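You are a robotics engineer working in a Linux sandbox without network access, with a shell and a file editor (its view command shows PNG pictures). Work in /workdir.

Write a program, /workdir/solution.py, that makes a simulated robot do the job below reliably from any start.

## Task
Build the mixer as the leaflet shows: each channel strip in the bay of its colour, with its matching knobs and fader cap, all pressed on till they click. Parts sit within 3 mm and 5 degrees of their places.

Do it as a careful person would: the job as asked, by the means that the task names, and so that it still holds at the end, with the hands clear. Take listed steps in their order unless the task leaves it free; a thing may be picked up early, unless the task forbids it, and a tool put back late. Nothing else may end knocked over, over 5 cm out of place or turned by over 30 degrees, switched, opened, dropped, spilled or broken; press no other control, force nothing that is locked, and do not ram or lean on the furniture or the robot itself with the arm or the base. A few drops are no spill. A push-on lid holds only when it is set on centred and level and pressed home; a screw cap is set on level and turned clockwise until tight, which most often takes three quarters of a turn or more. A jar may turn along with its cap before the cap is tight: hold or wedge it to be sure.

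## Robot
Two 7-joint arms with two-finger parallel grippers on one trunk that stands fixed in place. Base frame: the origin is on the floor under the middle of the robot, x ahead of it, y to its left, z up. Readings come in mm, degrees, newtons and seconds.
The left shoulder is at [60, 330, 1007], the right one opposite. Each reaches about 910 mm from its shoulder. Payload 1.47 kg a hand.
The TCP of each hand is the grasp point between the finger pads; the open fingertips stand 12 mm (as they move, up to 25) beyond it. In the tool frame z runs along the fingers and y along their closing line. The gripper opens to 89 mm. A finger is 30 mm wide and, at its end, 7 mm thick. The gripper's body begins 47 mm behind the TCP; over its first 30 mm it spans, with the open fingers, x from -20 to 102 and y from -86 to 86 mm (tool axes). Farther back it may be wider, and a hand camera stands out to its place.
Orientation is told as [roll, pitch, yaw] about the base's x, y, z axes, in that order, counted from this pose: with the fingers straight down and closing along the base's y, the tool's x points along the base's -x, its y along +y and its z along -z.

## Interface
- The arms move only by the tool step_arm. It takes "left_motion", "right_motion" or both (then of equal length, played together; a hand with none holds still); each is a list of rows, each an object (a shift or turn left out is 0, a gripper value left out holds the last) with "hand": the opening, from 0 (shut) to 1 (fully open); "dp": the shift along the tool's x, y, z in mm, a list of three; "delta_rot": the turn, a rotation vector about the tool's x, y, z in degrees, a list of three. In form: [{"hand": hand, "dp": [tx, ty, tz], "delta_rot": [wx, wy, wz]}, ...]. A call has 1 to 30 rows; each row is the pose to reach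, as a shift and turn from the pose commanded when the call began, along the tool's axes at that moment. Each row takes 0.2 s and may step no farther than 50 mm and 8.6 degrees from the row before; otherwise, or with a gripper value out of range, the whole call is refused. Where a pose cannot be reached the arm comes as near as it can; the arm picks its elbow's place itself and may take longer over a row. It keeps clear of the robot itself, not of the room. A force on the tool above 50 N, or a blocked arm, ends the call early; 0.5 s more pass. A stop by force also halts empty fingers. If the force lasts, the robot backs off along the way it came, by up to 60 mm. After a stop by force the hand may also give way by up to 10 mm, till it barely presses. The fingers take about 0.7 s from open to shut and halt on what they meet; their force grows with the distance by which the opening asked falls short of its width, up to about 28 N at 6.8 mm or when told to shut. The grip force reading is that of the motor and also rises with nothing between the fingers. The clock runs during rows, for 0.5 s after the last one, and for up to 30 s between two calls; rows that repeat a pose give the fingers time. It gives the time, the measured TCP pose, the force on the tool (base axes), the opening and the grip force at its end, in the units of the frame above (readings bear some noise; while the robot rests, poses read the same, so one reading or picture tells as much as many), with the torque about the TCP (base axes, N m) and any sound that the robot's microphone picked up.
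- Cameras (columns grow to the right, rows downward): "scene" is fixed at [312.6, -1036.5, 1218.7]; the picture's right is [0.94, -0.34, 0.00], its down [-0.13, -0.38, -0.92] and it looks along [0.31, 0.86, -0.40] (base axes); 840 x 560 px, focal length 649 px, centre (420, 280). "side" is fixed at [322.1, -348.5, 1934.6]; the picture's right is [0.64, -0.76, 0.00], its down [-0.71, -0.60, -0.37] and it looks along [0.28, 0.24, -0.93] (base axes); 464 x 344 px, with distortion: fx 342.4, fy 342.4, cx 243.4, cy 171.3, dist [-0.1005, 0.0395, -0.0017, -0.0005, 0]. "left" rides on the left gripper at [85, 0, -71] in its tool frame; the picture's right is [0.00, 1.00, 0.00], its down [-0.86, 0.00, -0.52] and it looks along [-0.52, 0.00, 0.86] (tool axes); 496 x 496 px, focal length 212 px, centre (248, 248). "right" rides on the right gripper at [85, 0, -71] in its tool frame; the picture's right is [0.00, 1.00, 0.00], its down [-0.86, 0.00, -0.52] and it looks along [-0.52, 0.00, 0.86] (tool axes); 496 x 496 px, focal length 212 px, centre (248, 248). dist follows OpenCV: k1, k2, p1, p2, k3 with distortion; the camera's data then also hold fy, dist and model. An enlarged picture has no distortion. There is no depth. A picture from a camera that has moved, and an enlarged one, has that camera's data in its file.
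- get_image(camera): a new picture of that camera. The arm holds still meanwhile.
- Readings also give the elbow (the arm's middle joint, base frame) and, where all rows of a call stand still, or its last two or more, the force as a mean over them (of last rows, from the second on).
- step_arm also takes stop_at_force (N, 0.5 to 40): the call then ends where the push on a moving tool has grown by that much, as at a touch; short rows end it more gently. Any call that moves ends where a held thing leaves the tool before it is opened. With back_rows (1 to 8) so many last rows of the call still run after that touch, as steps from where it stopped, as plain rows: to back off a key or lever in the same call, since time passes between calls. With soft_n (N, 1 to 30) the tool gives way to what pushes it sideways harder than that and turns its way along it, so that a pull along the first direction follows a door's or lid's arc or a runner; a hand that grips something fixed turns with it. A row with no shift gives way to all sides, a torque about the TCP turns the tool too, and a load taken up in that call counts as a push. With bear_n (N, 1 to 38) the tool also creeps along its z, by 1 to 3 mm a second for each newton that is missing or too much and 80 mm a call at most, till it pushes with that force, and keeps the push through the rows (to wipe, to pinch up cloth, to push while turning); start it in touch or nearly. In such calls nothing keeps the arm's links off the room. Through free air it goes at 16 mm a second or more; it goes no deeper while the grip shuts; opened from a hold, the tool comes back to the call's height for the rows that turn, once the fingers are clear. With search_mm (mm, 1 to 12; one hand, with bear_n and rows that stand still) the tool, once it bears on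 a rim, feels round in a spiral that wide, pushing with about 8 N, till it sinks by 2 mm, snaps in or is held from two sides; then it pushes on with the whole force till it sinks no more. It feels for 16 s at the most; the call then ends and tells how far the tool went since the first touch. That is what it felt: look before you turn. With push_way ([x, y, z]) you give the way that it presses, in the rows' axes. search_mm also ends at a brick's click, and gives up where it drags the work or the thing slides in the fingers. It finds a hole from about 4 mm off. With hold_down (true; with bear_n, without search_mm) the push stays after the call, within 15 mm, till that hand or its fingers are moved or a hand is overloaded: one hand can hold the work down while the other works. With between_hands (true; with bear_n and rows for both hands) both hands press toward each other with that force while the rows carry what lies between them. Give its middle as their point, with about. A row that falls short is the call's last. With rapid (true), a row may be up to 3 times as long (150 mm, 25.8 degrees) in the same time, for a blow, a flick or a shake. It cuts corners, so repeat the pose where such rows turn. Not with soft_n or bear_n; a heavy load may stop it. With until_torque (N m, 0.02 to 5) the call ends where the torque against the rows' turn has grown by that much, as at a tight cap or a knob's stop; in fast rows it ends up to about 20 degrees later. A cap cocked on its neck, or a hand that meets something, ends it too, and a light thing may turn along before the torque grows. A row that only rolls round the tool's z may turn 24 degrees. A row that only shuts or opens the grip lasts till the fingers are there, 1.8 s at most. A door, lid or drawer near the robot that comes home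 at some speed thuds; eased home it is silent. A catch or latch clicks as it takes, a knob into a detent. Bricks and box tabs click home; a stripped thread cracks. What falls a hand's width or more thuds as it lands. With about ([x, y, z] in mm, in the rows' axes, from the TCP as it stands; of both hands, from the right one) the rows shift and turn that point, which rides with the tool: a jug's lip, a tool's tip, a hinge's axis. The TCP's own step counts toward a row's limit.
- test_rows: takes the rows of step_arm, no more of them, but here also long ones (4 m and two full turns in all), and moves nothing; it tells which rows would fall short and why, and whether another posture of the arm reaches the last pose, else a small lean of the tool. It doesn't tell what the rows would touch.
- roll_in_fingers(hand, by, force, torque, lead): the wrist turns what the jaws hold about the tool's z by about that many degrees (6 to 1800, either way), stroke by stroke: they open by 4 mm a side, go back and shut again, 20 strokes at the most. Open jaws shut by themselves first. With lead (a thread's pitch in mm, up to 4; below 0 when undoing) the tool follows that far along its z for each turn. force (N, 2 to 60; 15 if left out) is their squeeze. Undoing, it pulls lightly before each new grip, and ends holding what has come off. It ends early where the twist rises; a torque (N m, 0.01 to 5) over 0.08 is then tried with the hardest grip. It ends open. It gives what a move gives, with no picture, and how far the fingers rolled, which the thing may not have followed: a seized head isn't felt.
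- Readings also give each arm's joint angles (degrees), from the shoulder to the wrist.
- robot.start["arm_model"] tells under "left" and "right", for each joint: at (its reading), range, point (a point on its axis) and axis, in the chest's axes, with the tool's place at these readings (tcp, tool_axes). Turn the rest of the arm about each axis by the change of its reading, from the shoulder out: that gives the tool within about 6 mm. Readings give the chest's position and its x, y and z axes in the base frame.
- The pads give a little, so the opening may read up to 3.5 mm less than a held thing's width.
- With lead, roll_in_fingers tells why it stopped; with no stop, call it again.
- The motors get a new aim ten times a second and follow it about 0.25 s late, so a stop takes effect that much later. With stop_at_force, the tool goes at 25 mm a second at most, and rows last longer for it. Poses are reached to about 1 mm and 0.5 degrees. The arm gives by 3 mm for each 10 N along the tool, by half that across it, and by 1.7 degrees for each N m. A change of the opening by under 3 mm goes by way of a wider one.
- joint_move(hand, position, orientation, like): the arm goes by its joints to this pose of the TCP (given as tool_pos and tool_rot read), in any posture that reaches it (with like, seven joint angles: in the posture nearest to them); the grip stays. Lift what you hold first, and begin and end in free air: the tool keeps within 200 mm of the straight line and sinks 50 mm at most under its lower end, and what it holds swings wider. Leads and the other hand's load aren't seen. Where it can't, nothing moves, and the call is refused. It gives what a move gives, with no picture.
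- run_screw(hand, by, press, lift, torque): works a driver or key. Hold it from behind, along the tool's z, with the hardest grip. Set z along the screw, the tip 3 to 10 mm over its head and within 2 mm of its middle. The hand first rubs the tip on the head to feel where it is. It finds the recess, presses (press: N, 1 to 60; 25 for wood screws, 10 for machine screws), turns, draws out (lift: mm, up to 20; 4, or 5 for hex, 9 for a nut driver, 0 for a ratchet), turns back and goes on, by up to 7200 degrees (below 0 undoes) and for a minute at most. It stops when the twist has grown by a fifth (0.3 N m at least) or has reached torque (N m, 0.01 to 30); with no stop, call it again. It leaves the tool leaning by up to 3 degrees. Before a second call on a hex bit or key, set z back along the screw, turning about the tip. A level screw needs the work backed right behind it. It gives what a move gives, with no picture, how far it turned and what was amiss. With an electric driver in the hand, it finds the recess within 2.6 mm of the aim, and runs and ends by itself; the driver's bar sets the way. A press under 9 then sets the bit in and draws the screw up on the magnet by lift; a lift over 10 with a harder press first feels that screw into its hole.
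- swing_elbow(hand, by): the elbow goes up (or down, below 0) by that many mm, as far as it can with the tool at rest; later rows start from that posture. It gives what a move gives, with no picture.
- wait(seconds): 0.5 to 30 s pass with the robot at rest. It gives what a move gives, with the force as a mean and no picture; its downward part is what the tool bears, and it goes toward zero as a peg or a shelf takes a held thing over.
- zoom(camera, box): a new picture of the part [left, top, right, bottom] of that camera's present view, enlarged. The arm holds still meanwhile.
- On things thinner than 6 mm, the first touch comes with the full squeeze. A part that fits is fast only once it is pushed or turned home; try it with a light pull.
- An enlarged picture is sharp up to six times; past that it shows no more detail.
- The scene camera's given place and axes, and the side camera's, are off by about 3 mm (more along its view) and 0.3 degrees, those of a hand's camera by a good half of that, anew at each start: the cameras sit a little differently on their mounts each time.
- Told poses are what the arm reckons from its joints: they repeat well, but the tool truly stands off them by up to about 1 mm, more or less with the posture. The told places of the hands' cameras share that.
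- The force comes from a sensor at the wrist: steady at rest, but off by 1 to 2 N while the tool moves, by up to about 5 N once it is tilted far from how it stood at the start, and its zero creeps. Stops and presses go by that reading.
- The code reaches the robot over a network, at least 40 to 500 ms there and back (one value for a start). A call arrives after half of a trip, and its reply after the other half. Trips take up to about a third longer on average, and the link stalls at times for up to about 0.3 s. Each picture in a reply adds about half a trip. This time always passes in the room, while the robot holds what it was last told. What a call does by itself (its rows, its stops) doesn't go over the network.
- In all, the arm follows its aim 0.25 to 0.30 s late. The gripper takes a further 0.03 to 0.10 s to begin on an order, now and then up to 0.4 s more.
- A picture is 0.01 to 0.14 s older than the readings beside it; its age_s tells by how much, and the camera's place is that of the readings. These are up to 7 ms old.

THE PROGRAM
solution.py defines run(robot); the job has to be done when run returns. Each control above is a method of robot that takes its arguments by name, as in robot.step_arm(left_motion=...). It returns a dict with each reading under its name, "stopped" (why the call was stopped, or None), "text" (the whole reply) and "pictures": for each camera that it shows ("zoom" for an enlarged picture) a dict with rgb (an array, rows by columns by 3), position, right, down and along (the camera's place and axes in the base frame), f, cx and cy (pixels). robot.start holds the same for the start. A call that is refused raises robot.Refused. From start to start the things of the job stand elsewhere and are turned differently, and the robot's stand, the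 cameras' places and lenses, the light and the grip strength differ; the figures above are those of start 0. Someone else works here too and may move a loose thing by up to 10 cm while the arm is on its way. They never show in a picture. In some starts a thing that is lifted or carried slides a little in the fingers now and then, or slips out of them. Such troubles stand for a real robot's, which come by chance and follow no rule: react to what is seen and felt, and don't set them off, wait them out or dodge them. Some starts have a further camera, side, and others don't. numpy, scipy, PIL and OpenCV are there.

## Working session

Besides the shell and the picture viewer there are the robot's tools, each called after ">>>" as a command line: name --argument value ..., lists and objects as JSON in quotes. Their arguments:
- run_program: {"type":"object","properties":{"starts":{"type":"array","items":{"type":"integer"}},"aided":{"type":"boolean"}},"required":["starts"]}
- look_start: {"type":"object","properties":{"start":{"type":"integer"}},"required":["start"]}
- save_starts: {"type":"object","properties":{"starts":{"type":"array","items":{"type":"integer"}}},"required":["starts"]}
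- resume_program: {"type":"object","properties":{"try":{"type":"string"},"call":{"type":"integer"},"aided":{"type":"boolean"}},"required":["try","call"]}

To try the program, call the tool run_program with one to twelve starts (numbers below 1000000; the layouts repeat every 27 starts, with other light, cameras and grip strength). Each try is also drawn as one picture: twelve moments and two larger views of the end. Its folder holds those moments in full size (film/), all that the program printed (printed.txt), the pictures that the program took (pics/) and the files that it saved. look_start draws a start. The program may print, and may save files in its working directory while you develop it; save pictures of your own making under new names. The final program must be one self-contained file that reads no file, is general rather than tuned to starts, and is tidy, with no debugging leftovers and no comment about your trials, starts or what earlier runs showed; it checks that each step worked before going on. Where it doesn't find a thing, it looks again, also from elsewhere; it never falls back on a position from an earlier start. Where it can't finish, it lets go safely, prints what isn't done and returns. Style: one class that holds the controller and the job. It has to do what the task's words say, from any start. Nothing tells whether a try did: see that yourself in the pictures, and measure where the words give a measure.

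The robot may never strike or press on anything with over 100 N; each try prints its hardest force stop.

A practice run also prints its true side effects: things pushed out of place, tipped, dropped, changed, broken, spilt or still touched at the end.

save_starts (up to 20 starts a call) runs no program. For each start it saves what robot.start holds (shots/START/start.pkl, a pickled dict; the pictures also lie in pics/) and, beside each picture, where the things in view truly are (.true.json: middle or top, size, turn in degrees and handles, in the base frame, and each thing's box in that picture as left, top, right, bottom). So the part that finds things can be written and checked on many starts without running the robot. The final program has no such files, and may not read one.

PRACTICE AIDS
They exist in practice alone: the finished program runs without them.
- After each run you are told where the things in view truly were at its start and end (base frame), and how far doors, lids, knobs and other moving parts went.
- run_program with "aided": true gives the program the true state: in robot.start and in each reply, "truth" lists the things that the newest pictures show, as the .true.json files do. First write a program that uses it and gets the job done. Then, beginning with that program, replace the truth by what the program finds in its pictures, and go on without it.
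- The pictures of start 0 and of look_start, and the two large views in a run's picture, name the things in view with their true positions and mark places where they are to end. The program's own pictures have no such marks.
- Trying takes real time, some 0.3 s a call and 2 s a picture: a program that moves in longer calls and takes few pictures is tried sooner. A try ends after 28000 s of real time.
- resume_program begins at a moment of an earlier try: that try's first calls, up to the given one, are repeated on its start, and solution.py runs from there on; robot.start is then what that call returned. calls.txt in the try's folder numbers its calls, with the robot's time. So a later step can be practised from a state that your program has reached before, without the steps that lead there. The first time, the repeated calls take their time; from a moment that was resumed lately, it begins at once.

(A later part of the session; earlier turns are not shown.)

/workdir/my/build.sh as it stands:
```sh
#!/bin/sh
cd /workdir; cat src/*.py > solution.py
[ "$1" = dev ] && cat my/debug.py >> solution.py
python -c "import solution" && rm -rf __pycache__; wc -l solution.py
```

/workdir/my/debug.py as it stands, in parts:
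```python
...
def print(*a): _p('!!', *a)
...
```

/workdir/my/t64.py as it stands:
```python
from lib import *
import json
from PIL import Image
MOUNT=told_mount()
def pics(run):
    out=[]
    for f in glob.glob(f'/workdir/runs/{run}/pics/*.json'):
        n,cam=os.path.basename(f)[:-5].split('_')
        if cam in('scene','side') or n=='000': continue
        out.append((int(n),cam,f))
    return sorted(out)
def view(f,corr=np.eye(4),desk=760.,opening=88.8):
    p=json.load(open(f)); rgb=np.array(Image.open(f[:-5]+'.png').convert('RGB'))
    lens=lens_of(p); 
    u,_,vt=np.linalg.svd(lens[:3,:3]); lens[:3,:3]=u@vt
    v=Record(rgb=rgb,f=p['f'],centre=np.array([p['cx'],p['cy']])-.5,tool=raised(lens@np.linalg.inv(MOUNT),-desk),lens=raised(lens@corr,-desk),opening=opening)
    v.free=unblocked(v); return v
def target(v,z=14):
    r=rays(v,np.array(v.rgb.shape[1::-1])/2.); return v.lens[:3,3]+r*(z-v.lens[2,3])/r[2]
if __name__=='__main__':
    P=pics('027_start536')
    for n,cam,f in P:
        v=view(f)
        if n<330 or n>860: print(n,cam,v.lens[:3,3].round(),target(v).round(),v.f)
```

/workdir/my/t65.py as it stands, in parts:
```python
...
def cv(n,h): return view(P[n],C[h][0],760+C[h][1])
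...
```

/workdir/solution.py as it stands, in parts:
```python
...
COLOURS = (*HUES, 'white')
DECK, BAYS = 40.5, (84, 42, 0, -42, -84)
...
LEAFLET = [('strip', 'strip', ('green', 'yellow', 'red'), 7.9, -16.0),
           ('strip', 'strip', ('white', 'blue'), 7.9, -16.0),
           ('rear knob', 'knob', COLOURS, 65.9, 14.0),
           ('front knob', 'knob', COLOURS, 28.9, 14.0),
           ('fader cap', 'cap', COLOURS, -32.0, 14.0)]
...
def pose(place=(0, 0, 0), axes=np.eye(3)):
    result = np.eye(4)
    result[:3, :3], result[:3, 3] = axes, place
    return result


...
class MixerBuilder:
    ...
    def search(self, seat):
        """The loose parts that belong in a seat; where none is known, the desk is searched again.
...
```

View /workdir/my/o.png

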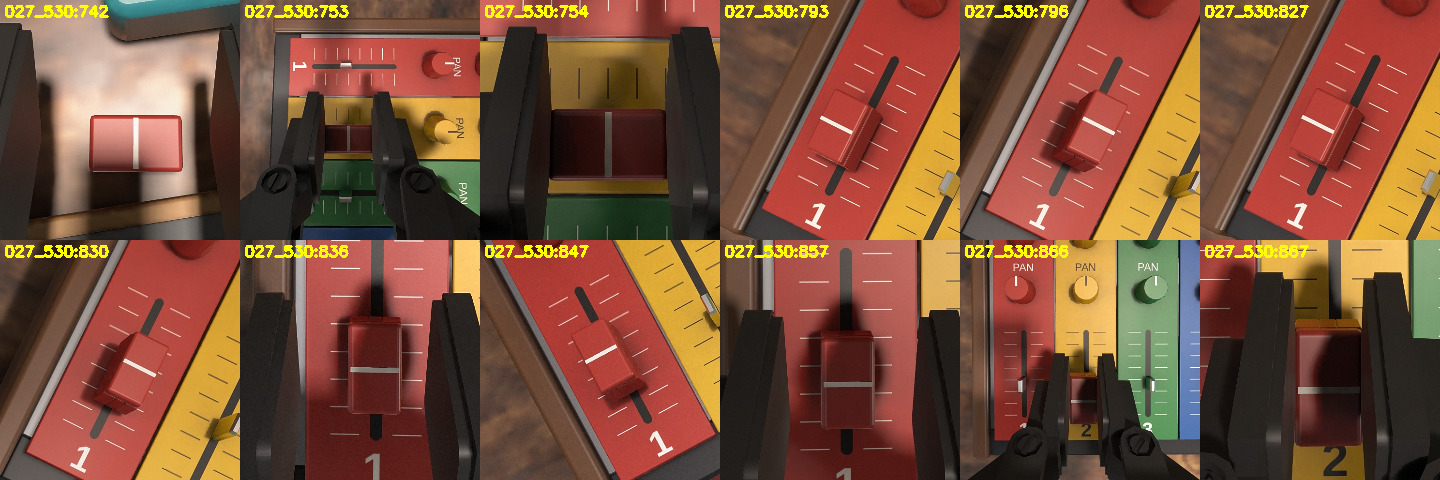

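View /workdir/my/o2.png

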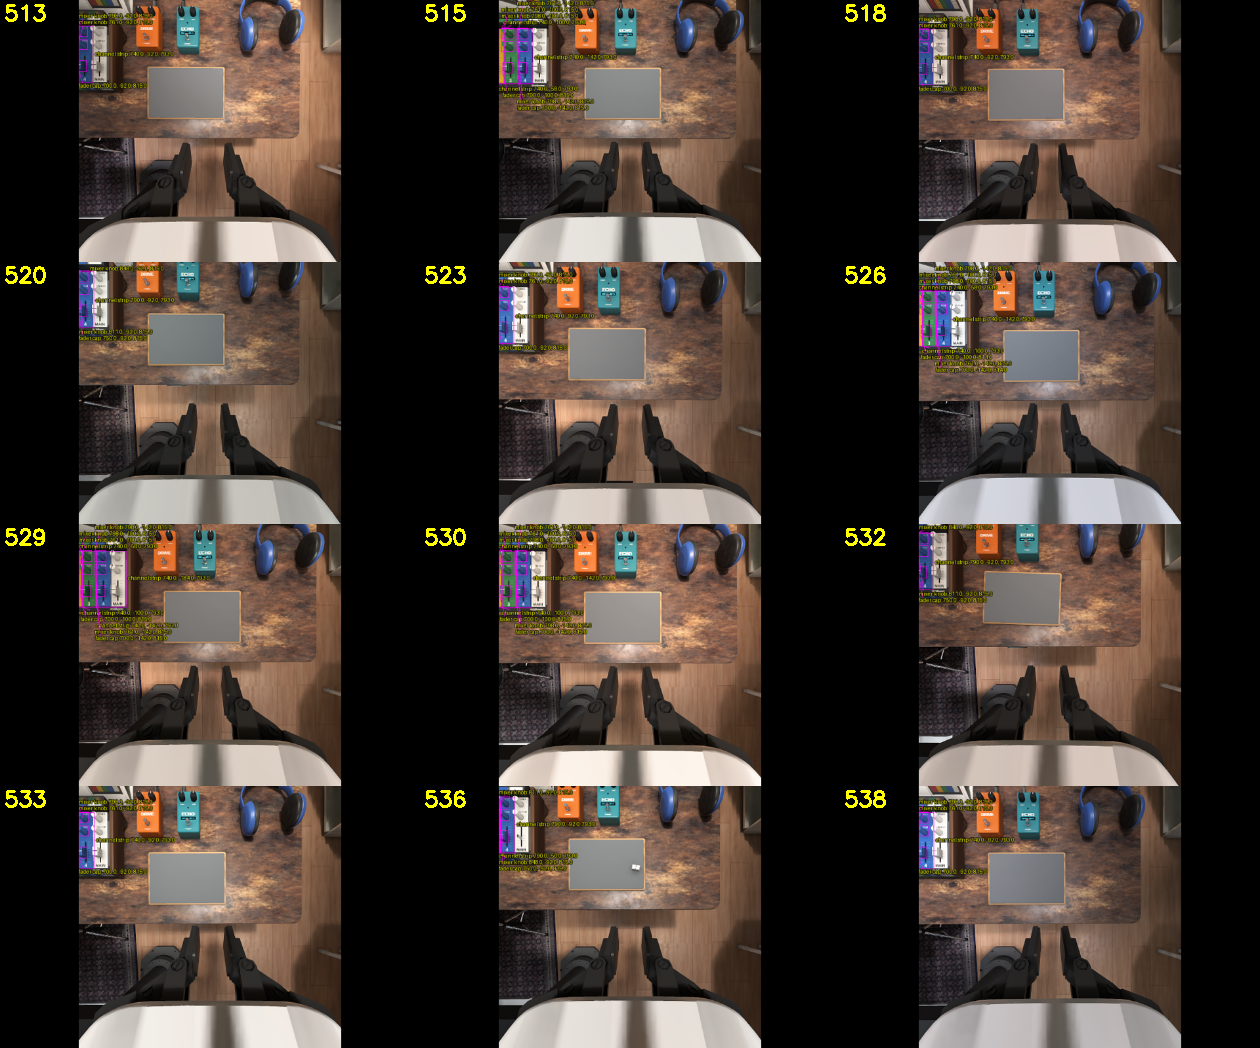

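```bash
cd /workdir; sh my/build.sh dev; cd my; sed -n 1,200p mock.py | grep -n "inspect\|fit_part\|measure_small\|gather\|review" ; timeout 200 python mock.py 1 s 2>&1 | tail -4; cd ..; sh my/build.sh; python my/lint.py; awk 'length>120' solution.py | wc -l
cd my; cat > t70.py <<'E'
# real inspect/search on the recorded views of 536, with the cap first known as a knob
import importlib.util,types
from t65 import *
sp=importlib.util.spec_from_file_location('S','/workdir/solution.py'); S=importlib.util.module_from_spec(sp); sp.loader.exec_module(S)
B=object.__new__(S.MixerBuilder); B.readings={'t':0}; B.frame=Record(kind='frame',pose=pose((782,-50,DECK))); B.arms=['L','R']; B.tried=[]
sides=dict(zip(COLOURS,BAYS))
B.seats=[Record(name=f'{c} {n}',step=s,kind=k,colour=c,offset=pose((x,sides[c],z)),done=not(c=='white' and k=='cap')) for s,(n,k,cs,x,z) in enumerate(LEAFLET) for c in cs]
B.loose=[Record(kind='knob',colour='white',pose=pose((682,-471,4.7)),sure=True)]
B.look_around=lambda *a:[cv(188,'right'),cv(192,'right')]
print([(p.kind,p.pose[:3,3]) for p in B.search(B.seats[-1])],len(B.loose))
E
python t70.py; cd ..; grep -nE "open\(|truth|STRESS|debug|pickle|imwrite|\.save" solution.py; rm -rf my/src_028; cp -r src my/src_028; diff my/solution_027.py solution.py
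```

```text
1855 solution.py
50:def review(self,part): part.sure=True
51:MixerBuilder.review=review
OK clicks 22-2
1739 solution.py
unused globals {'run'}
undefined attrs set()
unused {'__init__', 'run'}
0
right [-0.79  0.67 -1.87] [-0.03  0.07 -0.05] 0.6703101046333586
left [-0.45 -0.34 -2.78] [ 0.19  0.01 -0.02] -0.09410523922912262
[('cap', array([ 679.68, -468.75,   14.89]))] 1
728,729c728,729
< def measure_small(views, known, colour, near):
<     """The fit of a knob or of a cap, whichever is better, in any posture near a pose.
---
> def measure_small(kinds, views, known, colour, near):
>     """The best fit of a knob or cap of the given kinds, in any posture near a pose.
731,734c731,732
<     Its colour, if that sets it off, leads to the part; if the fit is poor, the ground around is scanned."""
<     centre = patch_centre(views, colour, near[:3, 3]) if colour else near[:3, 3]
<     fits = []
<     for kind in RESTING:
---
>     Its colour, if that sets it off, leads to it; if the fit is poor, edges alone do, and the ground is scanned."""
>     def fitted(kind, lead):
736,737c734,737
<         rough = fit_part(kind, views, known, guesses, [5, 5, 6, 25, 25, 25], 6, colour)
<         fits.append(refine_small(views, known, colour, rough))
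---
>         return refine_small(views, known, lead, fit_part(kind, views, known, guesses, [5, 5, 6, 25, 25, 25], 6, lead))
> 
>     centre = patch_centre(views, colour, near[:3, 3]) if colour else near[:3, 3]
>     fits = [fitted(kind, colour) for kind in kinds]
741c741,742
<         fits += [scan_small(views, known, colour, kind, places) for kind in RESTING]
---
>         fits += [fitted(kind, None) for kind in kinds if colour]
>         fits += [scan_small(views, known, colour, kind, places) for kind in kinds]
1336c1337,1339
<         height, half, measure = (265, 110, measure_strip) if strip else (225, 45, measure_small)
---
>         wanted = [seat.kind for seat in self.seats if seat.colour == colour and not seat.done]
>         small = functools.partial(measure_small, [kind for kind in RESTING if kind in wanted] or RESTING)
>         height, half, measure = (265, 110, measure_strip) if strip else (225, 45, small)
1398a1402,1404
>     def suited(self, seat):
>         return [part for part in self.loose if (part.kind, part.colour) == (seat.kind, seat.colour)]
> 
1400c1406,1408
<         """The loose parts that belong in a seat; where none is known, the desk is searched again."""
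---
>         """The loose parts that belong in a seat; where none is known, the desk is searched again.
> 
>         If enough parts of the seat's colour are known and none suits it, one was taken for the wrong kind."""
1402c1410,1411
<         for part in [part for part in self.loose if not part.sure]:
---
>         mistaken = not (self.suited(seat) or self.missing(seat.colour, strip))
>         for part in [part for part in self.loose if not part.sure or (mistaken and part.colour == seat.colour)]:
1405,1407c1414,1415
<             parts = [part for part in self.loose if (part.kind, part.colour) == (seat.kind, seat.colour)]
<             if parts or not arm or self.late():
<                 return parts
---
>             if self.suited(seat) or not arm or self.late():
>                 return self.suited(seat)
1472,1474c1480,1483
<         found = fit_part(part.kind, [view], self.known(part.pose[:3, 3], 30, part), scattered(part.pose, 3),
<                          [4, 4, 0.7, 1, 1, 1.5], 4, self.contrast(part.colour, part.pose[:3, 3]))
<         if found.quality < 0.45:
---
>         match = functools.partial(fit_part, part.kind, [view], self.known(part.pose[:3, 3], 30, part),
>                                   scattered(part.pose, 3), [4, 4, 0.7, 1, 1, 1.5], 4)
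>         found = match(self.contrast(part.colour, part.pose[:3, 3]))
>         if found.quality < 0.45 and (found := match(None)).quality < 0.65:
```

>>> run_program --starts '[541,543,544,546,548,549,551,554,555,558,561,563]'

```text
start 541: the program ran to its end; ended at 1188 s after 756 calls; force stops 0; side effects: none; picture: runs/028_start541/film.png
truly, at the start (base frame, mm): channel strip middle [690.0, 147.0, 793.0], turned -92.0 degrees; mixer knob middle [758.0, -263.0, 768.0], turned -92.0 degrees; mixer knob middle [631.0, -159.0, 768.0], turned 111.0 degrees; fader cap middle [598.0, -430.0, 771.0], turned 80.0 degrees; channel strip middle [635.0, 367.0, 793.0], turned 77.0 degrees; mixer knob middle [799.0, -527.0, 768.0], turned -174.0 degrees; mixer knob middle [628.0, -486.0, 776.0], turned -147.0 degrees; fader cap middle [646.0, -640.0, 766.0], turned -121.0 degrees; channel strip middle [708.0, 70.0, 793.0], turned 97.0 degrees; mixer knob middle [702.0, -619.0, 768.0], turned -61.0 degrees; mixer knob middle [696.0, -520.0, 776.0], turned 119.0 degrees; fader cap middle [583.0, -590.0, 766.0], turned 147.0 degrees; channel strip middle [695.0, 273.0, 793.0], turned -92.0 degrees; mixer knob middle [572.0, -530.0, 768.0], turned 145.0 degrees; mixer knob middle [692.0, -344.0, 776.0], turned -57.0 degrees; fader cap middle [605.0, -19.0, 766.0], turned 130.0 degrees
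truly, at the end (base frame, mm): channel strip middle [790.0, -16.0, 793.0], turned -90.0 degrees; mixer knob middle [848.0, -16.0, 815.0], turned -91.0 degrees; mixer knob middle [811.0, -16.0, 815.0], turned -91.0 degrees; fader cap middle [750.0, -16.0, 815.0], turned 91.0 degrees; channel strip middle [790.0, -58.0, 793.0], turned -90.0 degrees; mixer knob middle [811.0, -58.0, 815.0], turned -90.0 degrees; mixer knob middle [848.0, -58.0, 815.0], turned -89.0 degrees; fader cap middle [750.0, -58.0, 815.0], turned -89.0 degrees; channel strip middle [790.0, -100.0, 793.0], turned -90.0 degrees; mixer knob middle [848.0, -100.0, 815.0], turned -90.0 degrees; mixer knob middle [811.0, -100.0, 815.0], turned -90.0 degrees; fader cap middle [750.0, -100.0, 815.0], turned 90.0 degrees; channel strip middle [790.0, -142.0, 793.0], turned -90.0 degrees; mixer knob middle [811.0, -142.0, 815.0], turned -88.0 degrees; mixer knob middle [848.0, -142.0, 815.0], turned -90.0 degrees; fader cap middle [750.0, -142.0, 815.0], turned 90.0 degrees
white rear knob: the part is not in the fingers as it should be
The mixer is built.

start 543: the program ran to its end; ended at 1228 s after 701 calls; force stops 0; side effects: none; picture: runs/028_start543/film.png
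truly, at the start (base frame, mm): channel strip middle [638.0, 196.0, 793.0], turned -88.0 degrees; mixer knob middle [568.0, -150.0, 768.0], turned -109.0 degrees; mixer knob middle [579.0, -437.0, 776.0], turned -82.0 degrees; fader cap middle [518.0, -531.0, 766.0], turned 1.0 degrees; channel strip middle [689.0, 462.0, 790.0], turned 17.0 degrees; mixer knob middle [752.0, -323.0, 768.0], turned -90.0 degrees; mixer knob middle [762.0, -202.0, 768.0], turned 86.0 degrees; fader cap middle [653.0, -480.0, 774.0], turned -105.0 degrees; channel strip middle [569.0, 71.0, 791.0], turned 25.0 degrees; mixer knob middle [618.0, -191.0, 768.0], turned 128.0 degrees; mixer knob middle [743.0, -406.0, 768.0], turned -115.0 degrees; fader cap middle [697.0, -251.0, 774.0], turned 153.0 degrees; channel strip middle [634.0, 322.0, 793.0], turned -88.0 degrees; mixer knob middle [704.0, -302.0, 776.0], turned -84.0 degrees; mixer knob middle [562.0, -48.0, 768.0], turned 70.0 degrees; fader cap middle [659.0, -325.0, 774.0], turned 140.0 degrees
truly, at the end (base frame, mm): channel strip middle [740.0, 34.0, 793.0], turned -90.0 degrees; mixer knob middle [798.0, 34.0, 815.0], turned -88.0 degrees; mixer knob middle [761.0, 34.0, 815.0], turned -87.0 degrees; fader cap middle [700.0, 34.0, 815.0], turned 90.0 degrees; channel strip middle [740.0, -8.0, 793.0], turned -90.0 degrees; mixer knob middle [798.0, -8.0, 815.0], turned -89.0 degrees; mixer knob middle [761.0, -8.0, 815.0], turned -90.0 degrees; fader cap middle [700.0, -8.0, 815.0], turned -90.0 degrees; channel strip middle [740.0, -50.0, 793.0], turned -90.0 degrees; mixer knob middle [761.0, -50.0, 815.0], turned -89.0 degrees; mixer knob middle [798.0, -50.0, 815.0], turned -90.0 degrees; fader cap middle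 [700.0, -50.0, 814.0], turned 90.0 degrees; channel strip middle [740.0, -92.0, 793.0], turned -90.0 degrees; mixer knob middle [798.0, -92.0, 815.0], turned -89.0 degrees; mixer knob middle [761.0, -92.0, 815.0], turned -89.0 degrees; fader cap middle [700.0, -92.0, 815.0], turned 90.0 degrees
blue fader cap: the part is not in the fingers as it should be
The mixer is built.

start 544: the program ran to its end; ended at 1333 s after 737 calls; force stops 0; side effects: none; picture: runs/028_start544/film.png
truly, at the start (base frame, mm): channel strip middle [563.0, 55.0, 785.0], turned 40.0 degrees; mixer knob middle [703.0, -148.0, 768.0], turned -75.0 degrees; mixer knob middle [519.0, -251.0, 768.0], turned 156.0 degrees; fader cap middle [558.0, -419.0, 774.0], turned -162.0 degrees; channel strip middle [660.0, 564.0, 785.0], turned -90.0 degrees; mixer knob middle [734.0, -465.0, 768.0], turned -117.0 degrees; mixer knob middle [640.0, -493.0, 768.0], turned -53.0 degrees; fader cap middle [593.0, -72.0, 766.0], turned -26.0 degrees; channel strip middle [673.0, 215.0, 793.0], turned 101.0 degrees; mixer knob middle [642.0, -321.0, 776.0], turned -14.0 degrees; mixer knob middle [615.0, -265.0, 776.0], turned -80.0 degrees; fader cap middle [529.0, -199.0, 766.0], turned -50.0 degrees; channel strip middle [598.0, 438.0, 793.0], turned 77.0 degrees; mixer knob middle [578.0, -479.0, 768.0], turned -153.0 degrees; mixer knob middle [606.0, -124.0, 768.0], turned 124.0 degrees; fader cap middle [735.0, -378.0, 772.0], turned -59.0 degrees
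truly, at the end (base frame, mm): channel strip middle [740.0, 84.0, 793.0], turned -90.0 degrees; mixer knob middle [761.0, 84.0, 815.0], turned -90.0 degrees; mixer knob middle [798.0, 84.0, 815.0], turned -89.0 degrees; fader cap middle [700.0, 84.0, 815.0], turned -91.0 degrees; channel strip middle [740.0, 42.0, 793.0], turned -90.0 degrees; mixer knob middle [761.0, 42.0, 815.0], turned -89.0 degrees; mixer knob middle [798.0, 42.0, 815.0], turned -91.0 degrees; fader cap middle [700.0, 42.0, 815.0], turned -90.0 degrees; channel strip middle [740.0, 0.0, 793.0], turned -90.0 degrees; mixer knob middle [761.0, 0.0, 815.0], turned -89.0 degrees; mixer knob middle [798.0, 0.0, 815.0], turned -91.0 degrees; fader cap middle [700.0, 0.0, 815.0], turned -90.0 degrees; channel strip middle [740.0, -42.0, 793.0], turned -90.0 degrees; mixer knob middle [798.0, -42.0, 815.0], turned -90.0 degrees; mixer knob middle [761.0, -42.0, 815.0], turned -89.0 degrees; fader cap middle [700.0, -42.0, 815.0], turned -91.0 degrees
The mixer is built.

start 546: the program ran to its end; ended at 1370 s after 829 calls; force stops 0; side effects: none; picture: runs/028_start546/film.png
truly, at the start (base frame, mm): channel strip middle [639.0, 239.0, 793.0], turned -83.0 degrees; mixer knob middle [572.0, -146.0, 768.0], turned 85.0 degrees; mixer knob middle [740.0, -262.0, 776.0], turned -71.0 degrees; fader cap middle [713.0, -212.0, 766.0], turned 89.0 degrees; channel strip middle [616.0, 427.0, 793.0], turned -83.0 degrees; mixer knob middle [585.0, 99.0, 768.0], turned 14.0 degrees; mixer knob middle [752.0, -444.0, 768.0], turned -77.0 degrees; fader cap middle [578.0, -267.0, 774.0], turned -175.0 degrees; channel strip middle [676.0, 175.0, 793.0], turned -72.0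 degrees; mixer knob middle [534.0, -418.0, 768.0], turned 167.0 degrees; mixer knob middle [571.0, -79.0, 768.0], turned 163.0 degrees; fader cap middle [627.0, -243.0, 771.0], turned -6.0 degrees; channel strip middle [624.0, 365.0, 793.0], turned -83.0 degrees; mixer knob middle [722.0, -542.0, 768.0], turned 99.0 degrees; mixer knob middle [551.0, -215.0, 768.0], turned 86.0 degrees; fader cap middle [589.0, -579.0, 766.0], turned 44.0 degrees
truly, at the end (base frame, mm): channel strip middle [740.0, 34.0, 793.0], turned -90.0 degrees; mixer knob middle [761.0, 34.0, 815.0], turned -87.0 degrees; mixer knob middle [798.0, 34.0, 815.0], turned -89.0 degrees; fader cap middle [700.0, 34.0, 815.0], turned 90.0 degrees; channel strip middle [740.0, -8.0, 793.0], turned -90.0 degrees; mixer knob middle [761.0, -8.0, 815.0], turned -88.0 degrees; mixer knob middle [798.0, -8.0, 815.0], turned -88.0 degrees; fader cap middle [700.0, -8.0, 815.0], turned 90.0 degrees; channel strip middle [740.0, -50.0, 793.0], turned -90.0 degrees; mixer knob middle [798.0, -50.0, 815.0], turned -90.0 degrees; mixer knob middle [761.0, -50.0, 815.0], turned -89.0 degrees; fader cap middle [700.0, -50.0, 815.0], turned 90.0 degrees; channel strip middle [740.0, -92.0, 793.0], turned -90.0 degrees; mixer knob middle [798.0, -92.0, 815.0], turned -90.0 degrees; mixer knob middle [761.0, -92.0, 815.0], turned -89.0 degrees; fader cap middle [700.0, -92.0, 815.0], turned 90.0 degrees
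red rear knob: the part is not in the fingers as it should be
red front knob: the part is not in the fingers as it should be
green fader cap: the part is no longer where it was
The mixer is built.

start 548: the program ran to its end; ended at 1888 s after 1174 calls; force stops 0; side effects: none; picture: runs/028_start548/film.png
truly, at the start (base frame, mm): channel strip middle [689.0, 202.0, 793.0], turned -93.0 degrees; mixer knob middle [584.0, -492.0, 768.0], turned 108.0 degrees; mixer knob middle [679.0, -594.0, 768.0], turned -94.0 degrees; fader cap middle [768.0, -511.0, 771.0], turned -18.0 degrees; channel strip middle [689.0, 511.0, 785.0], turned 69.0 degrees; mixer knob middle [607.0, -205.0, 768.0], turned 19.0 degrees; mixer knob middle [806.0, -486.0, 768.0], turned 82.0 degrees; fader cap middle [717.0, -263.0, 774.0], turned -39.0 degrees; channel strip middle [631.0, 135.0, 793.0], turned 94.0 degrees; mixer knob middle [649.0, -523.0, 768.0], turned 133.0 degrees; mixer knob middle [575.0, -401.0, 768.0], turned 122.0 degrees; fader cap middle [584.0, -359.0, 766.0], turned 133.0 degrees; channel strip middle [696.0, 328.0, 793.0], turned -93.0 degrees; mixer knob middle [687.0, -203.0, 768.0], turned 37.0 degrees; mixer knob middle [588.0, -237.0, 768.0], turned -125.0 degrees; fader cap middle [608.0, -62.0, 766.0], turned 72.0 degrees
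truly, at the end (base frame, mm): channel strip middle [790.0, 34.0, 793.0], turned -90.0 degrees; mixer knob middle [811.0, 34.0, 815.0], turned -89.0 degrees; mixer knob middle [848.0, 34.0, 815.0], turned -89.0 degrees; fader cap middle [750.0, 34.0, 815.0], turned 90.0 degrees; channel strip middle [790.0, -8.0, 793.0], turned -90.0 degrees; mixer knob middle [848.0, -8.0, 815.0], turned -91.0 degrees; mixer knob middle [811.0, -8.0, 815.0], turned -88.0 degrees; fader cap middle [750.0, -8.0, 815.0], turned -90.0 degrees; channel strip middle [790.0, -50.0, 793.0], turned -90.0 degrees; mixer knob middle [848.0, -50.0, 815.0], turned -87.0 degrees; mixer knob middle [811.0, -50.0, 815.0], turned -89.0 degrees; fader cap middle [750.0, -50.0, 814.0], turned 89.0 degrees; channel strip middle [690.0, -374.0, 793.0], turned -150.0 degrees; mixer knob middle [687.0, -203.0, 768.0], turned 37.0 degrees; mixer knob middle [588.0, -237.0, 768.0], turned -125.0 degrees; fader cap middle [608.0, -62.0, 766.0], turned 72.0 degrees
While looking for a white part: the place is out of the left arm's reach
white strip: the part is not in the fingers as it should be
white strip: the fingers met something
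white strip: the fingers met something
white strip: the fingers met something
white strip: the fingers met something
white strip: the fingers met something
white strip: the fingers met something
white strip: the fingers met something
blue strip: the part does not go into its seat
blue strip: the part does not go into its seat
blue strip: the part does not go into its seat
blue strip: the part is not in the fingers as it should be
blue strip: the part is not in the fingers as it should be
Not done: white strip, blue strip, blue rear knob, white rear knob, blue front knob, white front knob, blue fader cap, white fader cap.

start 549: the program ran to its end; ended at 1272 s after 793 calls; force stops 0; side effects: none; picture: runs/028_start549/film.png
truly, at the start (base frame, mm): channel strip middle [647.0, 198.0, 793.0], turned -85.0 degrees; mixer knob middle [541.0, -136.0, 768.0], turned 50.0 degrees; mixer knob middle [621.0, -169.0, 768.0], turned 16.0 degrees; fader cap middle [515.0, -196.0, 766.0], turned -96.0 degrees; channel strip middle [632.0, 386.0, 793.0], turned -85.0 degrees; mixer knob middle [536.0, -354.0, 768.0], turned -80.0 degrees; mixer knob middle [592.0, -458.0, 776.0], turned 77.0 degrees; fader cap middle [755.0, -476.0, 766.0], turned -78.0 degrees; channel strip middle [707.0, 119.0, 793.0], turned 99.0 degrees; mixer knob middle [573.0, -376.0, 776.0], turned -29.0 degrees; mixer knob middle [675.0, -234.0, 768.0], turned 0.0 degrees; fader cap middle [655.0, -365.0, 774.0], turned -78.0 degrees; channel strip middle [690.0, 296.0, 793.0], turned -98.0 degrees; mixer knob middle [643.0, -267.0, 776.0], turned -111.0 degrees; mixer knob middle [595.0, -534.0, 768.0], turned 177.0 degrees; fader cap middle [582.0, -52.0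, 766.0], turned -176.0 degrees
truly, at the end (base frame, mm): channel strip middle [740.0, 34.0, 793.0], turned -90.0 degrees; mixer knob middle [798.0, 34.0, 815.0], turned -91.0 degrees; mixer knob middle [761.0, 34.0, 815.0], turned -89.0 degrees; fader cap middle [700.0, 34.0, 815.0], turned -90.0 degrees; channel strip middle [740.0, -8.0, 793.0], turned -90.0 degrees; mixer knob middle [798.0, -8.0, 815.0], turned -91.0 degrees; mixer knob middle [761.0, -8.0, 815.0], turned -88.0 degrees; fader cap middle [700.0, -8.0, 815.0], turned -90.0 degrees; channel strip middle [740.0, -50.0, 793.0], turned -90.0 degrees; mixer knob middle [798.0, -50.0, 815.0], turned -89.0 degrees; mixer knob middle [761.0, -50.0, 815.0], turned -92.0 degrees; fader cap middle [700.0, -50.0, 815.0], turned -91.0 degrees; channel strip middle [740.0, -92.0, 793.0], turned -90.0 degrees; mixer knob middle [798.0, -92.0, 815.0], turned -90.0 degrees; mixer knob middle [761.0, -92.0, 815.0], turned -90.0 degrees; fader cap middle [700.0, -92.0, 815.0], turned 90.0 degrees
The mixer is built.

start 551: the program ran to its end; ended at 1162 s after 734 calls; force stops 0; side effects: none; picture: runs/028_start551/film.png
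truly, at the start (base frame, mm): channel strip middle [679.0, 173.0, 793.0], turned 82.0 degrees; mixer knob middle [818.0, -200.0, 768.0], turned 61.0 degrees; mixer knob middle [574.0, -238.0, 768.0], turned 129.0 degrees; fader cap middle [611.0, -548.0, 766.0], turned 64.0 degrees; channel strip middle [652.0, 488.0, 789.0], turned 11.0 degrees; mixer knob middle [710.0, -529.0, 768.0], turned 139.0 degrees; mixer knob middle [690.0, -610.0, 768.0], turned 96.0 degrees; fader cap middle [756.0, -396.0, 774.0], turned 148.0 degrees; channel strip middle [638.0, -10.0, 785.0], turned -10.0 degrees; mixer knob middle [673.0, -521.0, 768.0], turned -6.0 degrees; mixer knob middle [576.0, -153.0, 768.0], turned -31.0 degrees; fader cap middle [587.0, -402.0, 766.0], turned 84.0 degrees; channel strip middle [677.0, 340.0, 793.0], turned -90.0 degrees; mixer knob middle [581.0, -283.0, 768.0], turned 7.0 degrees; mixer knob middle [644.0, -204.0, 768.0], turned 65.0 degrees; fader cap middle [771.0, -522.0, 766.0], turned -145.0 degrees
truly, at the end (base frame, mm): channel strip middle [790.0, 34.0, 793.0], turned -90.0 degrees; mixer knob middle [811.0, 34.0, 815.0], turned -91.0 degrees; mixer knob middle [848.0, 34.0, 815.0], turned -90.0 degrees; fader cap middle [750.0, 34.0, 815.0], turned 90.0 degrees; channel strip middle [790.0, -8.0, 793.0], turned -90.0 degrees; mixer knob middle [848.0, -8.0, 815.0], turned -90.0 degrees; mixer knob middle [811.0, -8.0, 815.0], turned -89.0 degrees; fader cap middle [750.0, -8.0, 815.0], turned 90.0 degrees; channel strip middle [790.0, -50.0, 793.0], turned -90.0 degrees; mixer knob middle [811.0, -50.0, 815.0], turned -89.0 degrees; mixer knob middle [848.0, -50.0, 815.0], turned -92.0 degrees; fader cap middle [750.0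, -50.0, 814.0], turned 89.0 degrees; channel strip middle [790.0, -92.0, 793.0], turned -90.0 degrees; mixer knob middle [848.0, -92.0, 815.0], turned -91.0 degrees; mixer knob middle [811.0, -92.0, 815.0], turned -90.0 degrees; fader cap middle [750.0, -92.0, 815.0], turned -90.0 degrees
While looking for a white part: the place is out of the left arm's reach
The mixer is built.

start 554: the program ran to its end; ended at 1292 s after 694 calls; force stops 0; side effects: none; picture: runs/028_start554/film.png
truly, at the start (base frame, mm): channel strip middle [617.0, 201.0, 793.0], turned -91.0 degrees; mixer knob middle [521.0, -282.0, 768.0], turned -5.0 degrees; mixer knob middle [703.0, -583.0, 768.0], turned 80.0 degrees; fader cap middle [602.0, -78.0, 766.0], turned -162.0 degrees; channel strip middle [624.0, 476.0, 789.0], turned 1.0 degrees; mixer knob middle [536.0, -336.0, 768.0], turned 22.0 degrees; mixer knob middle [686.0, -226.0, 768.0], turned 122.0 degrees; fader cap middle [552.0, -388.0, 773.0], turned -130.0 degrees; channel strip middle [616.0, 138.0, 793.0], turned -91.0 degrees; mixer knob middle [741.0, -224.0, 768.0], turned 68.0 degrees; mixer knob middle [715.0, -371.0, 776.0], turned -77.0 degrees; fader cap middle [749.0, -324.0, 766.0], turned -168.0 degrees; channel strip middle [618.0, 327.0, 793.0], turned -91.0 degrees; mixer knob middle [674.0, -317.0, 776.0], turned -110.0 degrees; mixer knob middle [623.0, -474.0, 776.0], turned -66.0 degrees; fader cap middle [548.0, -6.0, 766.0], turned 65.0 degrees
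truly, at the end (base frame, mm): channel strip middle [740.0, 34.0, 793.0], turned -90.0 degrees; mixer knob middle [798.0, 34.0, 815.0], turned -90.0 degrees; mixer knob middle [761.0, 34.0, 815.0], turned -89.0 degrees; fader cap middle [700.0, 34.0, 815.0], turned -91.0 degrees; channel strip middle [740.0, -8.0, 793.0], turned -90.0 degrees; mixer knob middle [761.0, -8.0, 815.0], turned -86.0 degrees; fader cap middle [700.0, -8.0, 815.0], turned -91.0 degrees; channel strip middle [740.0, -50.0, 793.0], turned -90.0 degrees; mixer knob middle [761.0, -50.0, 815.0], turned -89.0 degrees; mixer knob middle [798.0, -50.0, 815.0], turned -90.0 degrees; fader cap middle [700.0, -50.0, 814.0], turned -90.0 degrees; channel strip middle [740.0, -92.0, 793.0], turned -90.0 degrees; mixer knob middle [761.0, -92.0, 815.0], turned -90.0 degrees; mixer knob middle [798.0, -92.0, 815.0], turned -90.0 degrees; fader cap middle [700.0, -92.0, 815.0], turned 90.0 degrees; channel strip middle [740.0, -134.0, 793.0], turned -90.0 degrees
The mixer is built.

start 555: the program ran to its end; ended at 1308 s after 820 calls; force stops 0; side effects: none; picture: runs/028_start555/film.png
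truly, at the start (base frame, mm): channel strip middle [632.0, 235.0, 793.0], turned -94.0 degrees; mixer knob middle [728.0, -202.0, 768.0], turned 65.0 degrees; mixer knob middle [534.0, -73.0, 768.0], turned -161.0 degrees; fader cap middle [832.0, -458.0, 766.0], turned 75.0 degrees; channel strip middle [585.0, 477.0, 791.0], turned -116.0 degrees; mixer knob middle [746.0, -256.0, 768.0], turned -74.0 degrees; mixer knob middle [601.0, -500.0, 776.0], turned -49.0 degrees; fader cap middle [569.0, -579.0, 766.0], turned 8.0 degrees; channel strip middle [628.0, 172.0, 793.0], turned -94.0 degrees; mixer knob middle [666.0, -481.0, 776.0], turned -146.0 degrees; mixer knob middle [669.0, -578.0, 768.0], turned -28.0 degrees; fader cap middle [746.0, -464.0, 766.0], turned 152.0 degrees; channel strip middle [640.0, 361.0, 793.0], turned -94.0 degrees; mixer knob middle [555.0, -237.0, 768.0], turned -51.0 degrees; mixer knob middle [762.0, -322.0, 768.0], turned -91.0 degrees; fader cap middle [703.0, -383.0, 774.0], turned 36.0 degrees
truly, at the end (base frame, mm): channel strip middle [740.0, 34.0, 793.0], turned -90.0 degrees; mixer knob middle [761.0, 34.0, 815.0], turned -90.0 degrees; mixer knob middle [798.0, 34.0, 815.0], turned -88.0 degrees; fader cap middle [700.0, 34.0, 815.0], turned 90.0 degrees; channel strip middle [740.0, -8.0, 793.0], turned -90.0 degrees; mixer knob middle [761.0, -8.0, 815.0], turned -91.0 degrees; mixer knob middle [798.0, -8.0, 815.0], turned -91.0 degrees; fader cap middle [700.0, -8.0, 815.0], turned 90.0 degrees; channel strip middle [740.0, -50.0, 793.0], turned -90.0 degrees; mixer knob middle [798.0, -50.0, 815.0], turned -91.0 degrees; mixer knob middle [761.0, -50.0, 815.0], turned -89.0 degrees; fader cap middle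 [700.0, -50.0, 815.0], turned 90.0 degrees; channel strip middle [740.0, -92.0, 793.0], turned -90.0 degrees; mixer knob middle [798.0, -92.0, 815.0], turned -90.0 degrees; mixer knob middle [761.0, -92.0, 815.0], turned -89.0 degrees; fader cap middle [700.0, -92.0, 815.0], turned 91.0 degrees
white front knob: the part is not in the fingers as it should be
white front knob: the part is not in the fingers as it should be
white front knob: the fingers met something
white front knob: the fingers met something
The mixer is built.

start 558: the program ran to its end; ended at 1161 s after 748 calls; force stops 0; side effects: none; picture: runs/028_start558/film.png
truly, at the start (base frame, mm): channel strip middle [730.0, 224.0, 793.0], turned -77.0 degrees; mixer knob middle [621.0, -212.0, 768.0], turned 70.0 degrees; mixer knob middle [585.0, -540.0, 768.0], turned 148.0 degrees; fader cap middle [576.0, -484.0, 766.0], turned 36.0 degrees; channel strip middle [716.0, 516.0, 785.0], turned -133.0 degrees; mixer knob middle [753.0, -266.0, 776.0], turned 103.0 degrees; mixer knob middle [804.0, -325.0, 768.0], turned 24.0 degrees; fader cap middle [754.0, -607.0, 766.0], turned 3.0 degrees; channel strip middle [638.0, 9.0, 785.0], turned -176.0 degrees; mixer knob middle [582.0, -30.0, 768.0], turned -92.0 degrees; mixer knob middle [642.0, -384.0, 776.0], turned 8.0 degrees; fader cap middle [725.0, -216.0, 766.0], turned 86.0 degrees; channel strip middle [665.0, 365.0, 793.0], turned -89.0 degrees; mixer knob middle [668.0, -168.0, 768.0], turned -25.0 degrees; mixer knob middle [676.0, -531.0, 768.0], turned 179.0 degrees; fader cap middle [618.0, -314.0, 774.0], turned 19.0 degrees
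truly, at the end (base frame, mm): channel strip middle [790.0, 34.0, 793.0], turned -90.0 degrees; mixer knob middle [811.0, 34.0, 815.0], turned -89.0 degrees; mixer knob middle [848.0, 34.0, 815.0], turned -87.0 degrees; fader cap middle [750.0, 34.0, 815.0], turned 90.0 degrees; channel strip middle [790.0, -8.0, 793.0], turned -90.0 degrees; mixer knob middle [848.0, -8.0, 815.0], turned -88.0 degrees; mixer knob middle [811.0, -8.0, 815.0], turned -91.0 degrees; fader cap middle [750.0, -8.0, 815.0], turned 90.0 degrees; channel strip middle [790.0, -50.0, 793.0], turned -90.0 degrees; mixer knob middle [848.0, -50.0, 815.0], turned -90.0 degrees; mixer knob middle [811.0, -50.0, 815.0], turned -89.0 degrees; fader cap middle [750.0, -50.0, 815.0], turned 90.0 degrees; channel strip middle [790.0, -92.0, 793.0], turned -90.0 degrees; mixer knob middle [811.0, -92.0, 815.0], turned -89.0 degrees; mixer knob middle [848.0, -92.0, 815.0], turned -90.0 degrees; fader cap middle [750.0, -92.0, 815.0], turned 90.0 degrees
The mixer is built.

start 561: the program ran to its end; ended at 1446 s after 927 calls; force stops 0; side effects: none; picture: runs/028_start561/film.png
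truly, at the start (base frame, mm): channel strip middle [690.0, 566.0, 785.0], turned 107.0 degrees; mixer knob middle [582.0, -279.0, 768.0], turned 66.0 degrees; mixer knob middle [739.0, -321.0, 776.0], turned -64.0 degrees; fader cap middle [658.0, -479.0, 766.0], turned 118.0 degrees; channel strip middle [692.0, 451.0, 793.0], turned -90.0 degrees; mixer knob middle [650.0, -215.0, 776.0], turned 28.0 degrees; mixer knob middle [579.0, -364.0, 768.0], turned 35.0 degrees; fader cap middle [587.0, -109.0, 766.0], turned -66.0 degrees; channel strip middle [692.0, 199.0, 793.0], turned -90.0 degrees; mixer knob middle [584.0, -324.0, 768.0], turned -90.0 degrees; mixer knob middle [809.0, -147.0, 768.0], turned -95.0 degrees; fader cap middle [641.0, -298.0, 774.0], turned 82.0 degrees; channel strip middle [737.0, 328.0, 793.0], turned 52.0 degrees; mixer knob middle [759.0, -155.0, 768.0], turned 96.0 degrees; mixer knob middle [922.0, -409.0, 768.0], turned 169.0 degrees; fader cap middle [588.0, -449.0, 766.0], turned -69.0 degrees
truly, at the end (base frame, mm): channel strip middle [790.0, 84.0, 793.0], turned -90.0 degrees; mixer knob middle [811.0, 84.0, 815.0], turned -89.0 degrees; mixer knob middle [848.0, 84.0, 815.0], turned -89.0 degrees; fader cap middle [750.0, 84.0, 815.0], turned 90.0 degrees; channel strip middle [790.0, 42.0, 793.0], turned -90.0 degrees; mixer knob middle [811.0, 42.0, 815.0], turned -89.0 degrees; mixer knob middle [848.0, 42.0, 815.0], turned -89.0 degrees; fader cap middle [750.0, 42.0, 815.0], turned -90.0 degrees; channel strip middle [790.0, 0.0, 793.0], turned -90.0 degrees; mixer knob middle [848.0, 0.0, 815.0], turned -89.0 degrees; mixer knob middle [811.0, 0.0, 815.0], turned -91.0 degrees; fader cap middle [750.0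, 0.0, 815.0], turned 90.0 degrees; channel strip middle [790.0, -42.0, 793.0], turned -90.0 degrees; mixer knob middle [848.0, -42.0, 815.0], turned -89.0 degrees; mixer knob middle [811.0, -42.0, 815.0], turned -89.0 degrees; fader cap middle [750.0, -42.0, 815.0], turned -90.0 degrees
While looking for a white part: the place is out of the left arm's reach
red strip: the part is no longer where it was
green front knob: the fingers met something
The mixer is built.

start 563: the program ran to its end; ended at 1417 s after 897 calls; force stops 0; side effects: none; picture: runs/028_start563/film.png
truly, at the start (base frame, mm): channel strip middle [673.0, 212.0, 793.0], turned -88.0 degrees; mixer knob middle [791.0, -287.0, 768.0], turned 8.0 degrees; mixer knob middle [564.0, -331.0, 768.0], turned 65.0 degrees; fader cap middle [622.0, -436.0, 774.0], turned 1.0 degrees; channel strip middle [710.0, 485.0, 785.0], turned 64.0 degrees; mixer knob middle [586.0, -196.0, 768.0], turned 81.0 degrees; mixer knob middle [730.0, -292.0, 776.0], turned 54.0 degrees; fader cap middle [786.0, -446.0, 771.0], turned 98.0 degrees; channel strip middle [614.0, 3.0, 785.0], turned -166.0 degrees; mixer knob middle [747.0, -212.0, 768.0], turned -49.0 degrees; mixer knob middle [797.0, -501.0, 768.0], turned -94.0 degrees; fader cap middle [637.0, -114.0, 766.0], turned -64.0 degrees; channel strip middle [584.0, 395.0, 793.0], turned 10.0 degrees; mixer knob middle [693.0, -540.0, 768.0], turned -12.0 degrees; mixer knob middle [683.0, -603.0, 768.0], turned -101.0 degrees; fader cap middle [693.0, -351.0, 774.0], turned -76.0 degrees
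truly, at the end (base frame, mm): channel strip middle [790.0, 34.0, 793.0], turned -90.0 degrees; mixer knob middle [811.0, 34.0, 815.0], turned -91.0 degrees; mixer knob middle [848.0, 34.0, 815.0], turned -89.0 degrees; fader cap middle [750.0, 34.0, 815.0], turned 90.0 degrees; channel strip middle [790.0, -8.0, 793.0], turned -90.0 degrees; mixer knob middle [811.0, -8.0, 815.0], turned -89.0 degrees; mixer knob middle [848.0, -8.0, 815.0], turned -91.0 degrees; fader cap middle [750.0, -8.0, 815.0], turned 89.0 degrees; channel strip middle [790.0, -50.0, 793.0], turned -90.0 degrees; mixer knob middle [848.0, -50.0, 815.0], turned -93.0 degrees; mixer knob middle [811.0, -50.0, 815.0], turned -90.0 degrees; fader cap middle [750.0, -50.0, 815.0], turned -91.0 degrees; channel strip middle [790.0, -92.0, 793.0], turned -90.0 degrees; mixer knob middle [811.0, -92.0, 815.0], turned -89.0 degrees; mixer knob middle [848.0, -92.0, 815.0], turned -90.0 degrees; fader cap middle [750.0, -92.0, 815.0], turned -90.0 degrees
While looking for a white part: the place is out of the left arm's reach
white rear knob: the part is not in the fingers as it should be
The mixer is built.
```

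```bash
cd /workdir; cp solution.py my/solution_028.py; cd my; python - <<'E'
import cv2,numpy as np,glob
big=[]
for r in sorted(glob.glob('/workdir/runs/028_start*')):
    f=max(glob.glob(r+'/pics/*_zoom.png'),key=lambda f:int(f.split('/')[-1].split('_')[0]))
    im=cv2.imread(r+'/film.png'); c=cv2.resize(im[600:840,760:1160],(420,252),interpolation=cv2.INTER_CUBIC); cv2.putText(c,r[-3:],(360,20),0,.7,(0,255,255),2); big.append(c)
cv2.imwrite('o2.png',np.vstack([np.hstack(big[i:i+3]) for i in range(0,12,3)]))
E
python - <<'E'
import sys; sys.path.insert(0,'/workdir/my')
from t64 import *
for n,cam,f in pics('028_start548'):
    v=view(f)
    if 330<n<860: print(n,cam[0],v.lens[:3,3].round().astype(int).tolist(),target(v).round()[:2].astype(int).tolist(),int(v.f),end=' | ')
E
```

```text
332 z [802, 34, 228] [796, 36] 272 | 346 z [658, 267, 204] [692, 266] 392 | 363 z [745, -250, 328] [795, -113] 597 | 366 z [693, -58, 328] [804, -149] 604 | 369 r [782, -272, 310] [781, -272] 212 | 373 r [720, -154, 310] [718, -155] 212 | 376 r [714, -21, 310] [713, -22] 212 | 379 z [741, -253, 317] [788, -120] 597 | 382 z [689, -59, 318] [797, -148] 597 | 386 z [817, -232, 189] [778, -112] 383 | 394 z [745, -251, 314] [791, -120] 597 | 397 z [692, -58, 314] [798, -144] 597 | 401 z [760, -234, 190] [803, -111] 378 | 408 z [746, -251, 313] [793, -120] 597 | 411 z [693, -58, 313] [799, -146] 604 | 416 z [852, -222, 178] [778, -113] 370 | 423 z [749, -250, 314] [796, -120] 597 | 426 z [697, -58, 313] [803, -145] 597 | 430 z [752, -234, 192] [794, -111] 378 | 438 z [745, -251, 314] [792, -120] 604 | 441 z [693, -58, 314] [799, -144] 604 | 445 z [852, -222, 177] [779, -113] 370 | 452 z [752, -251, 313] [800, -121] 604 | 456 z [700, -58, 313] [806, -145] 597 | 460 z [752, -234, 190] [794, -112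] 378 | 467 z [746, -251, 313] [793, -121] 597 | 470 z [694, -58, 313] [799, -145] 597 | 475 z [852, -223, 178] [778, -113] 370 | 482 z [749, -251, 314] [797, -120] 597 | 485 z [697, -58, 314] [802, -146] 597 | 491 z [694, 327, 207] [694, 329] 401 | 501 z [786, -91, 230] [799, -91] 273 | 511 z [786, -92, 231] [799, -90] 273 | 521 z [787, -93, 230] [799, -91] 273 | 538 z [594, 74, 289] [692, 155] 597 | 541 z [649, 266, 289] [690, 148] 597 | 549 z [703, 151, 207] [689, 148] 407 | 557 z [801, -94, 230] [795, -94] 272 | 567 z [800, -95, 233] [796, -94] 278 | 578 z [800, -94, 233] [796, -94] 278 | 596 z [630, -177, 282] [652, -55] 597 | 599 z [546, 4, 282] [654, -57] 597 | 604 z [655, -25, 194] [651, -56] 404 | 614 z [817, -94, 226] [793, -95] 271 | 624 z [817, -94, 226] [792, -95] 271 | 635 z [817, -94, 226] [793, -94] 272 | 651 z [610, -445, 290] [686, -342] 604 | 654 z [616, -245, 291] [686, -349] 597 | 658 z [698, -374, 200] [681, -344] 398 | 671 z [589, -454, 290] [666, -351] 597 | 674 z [598, -254, 290] [666, -360] 597 | 678 z [672, -384, 199] [660, -353] 398 | 690 z [599, -461, 290] [678, -359] 604 | 693 z [610, -260, 290] [678, -367] 597 | 698 z [684, -391, 199] [671, -360] 398 | 716 z [583, -470, 290] [663, -370] 597 | 719 z [598, -271, 290] [663, -379] 604 | 723 z [673, -346, 199] [660, -376] 398 | 736 z [592, -459, 290] [670, -358] 604 | 739 z [602, -260, 290] [670, -366] 597 | 743 z [682, -334, 199] [666, -363] 398 | 761 z [610, -442, 290] [685, -338] 597 | 764 z [613, -242, 290] [684, -346] 604 | 769 z [699, -369, 199] [679, -342] 395 | 781 z [596, -468, 290] [675, -367] 604 | 784 z [608, -268, 290] [675, -375] 597 | 788 z [688, -398, 199] [669, -369] 395 | 805 z [610, -450, 290] [687, -347] 597 | 809 z [616, -250, 290] [686, -357] 604 | 813 z [705, -330, 199] [682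, -354] 395 | 830 z [609, -440, 289] [683, -336] 597 | 833 z [612, -240, 290] [683, -344] 604 | 837 z [695, -369, 199] [678, -340] 395 | 847 z [608, -441, 288] [683, -338] 597 | 850 z [612, -241, 288] [682, -345] 604 | 854 z [650, -279, 184] [682, -349] 392 | 
```

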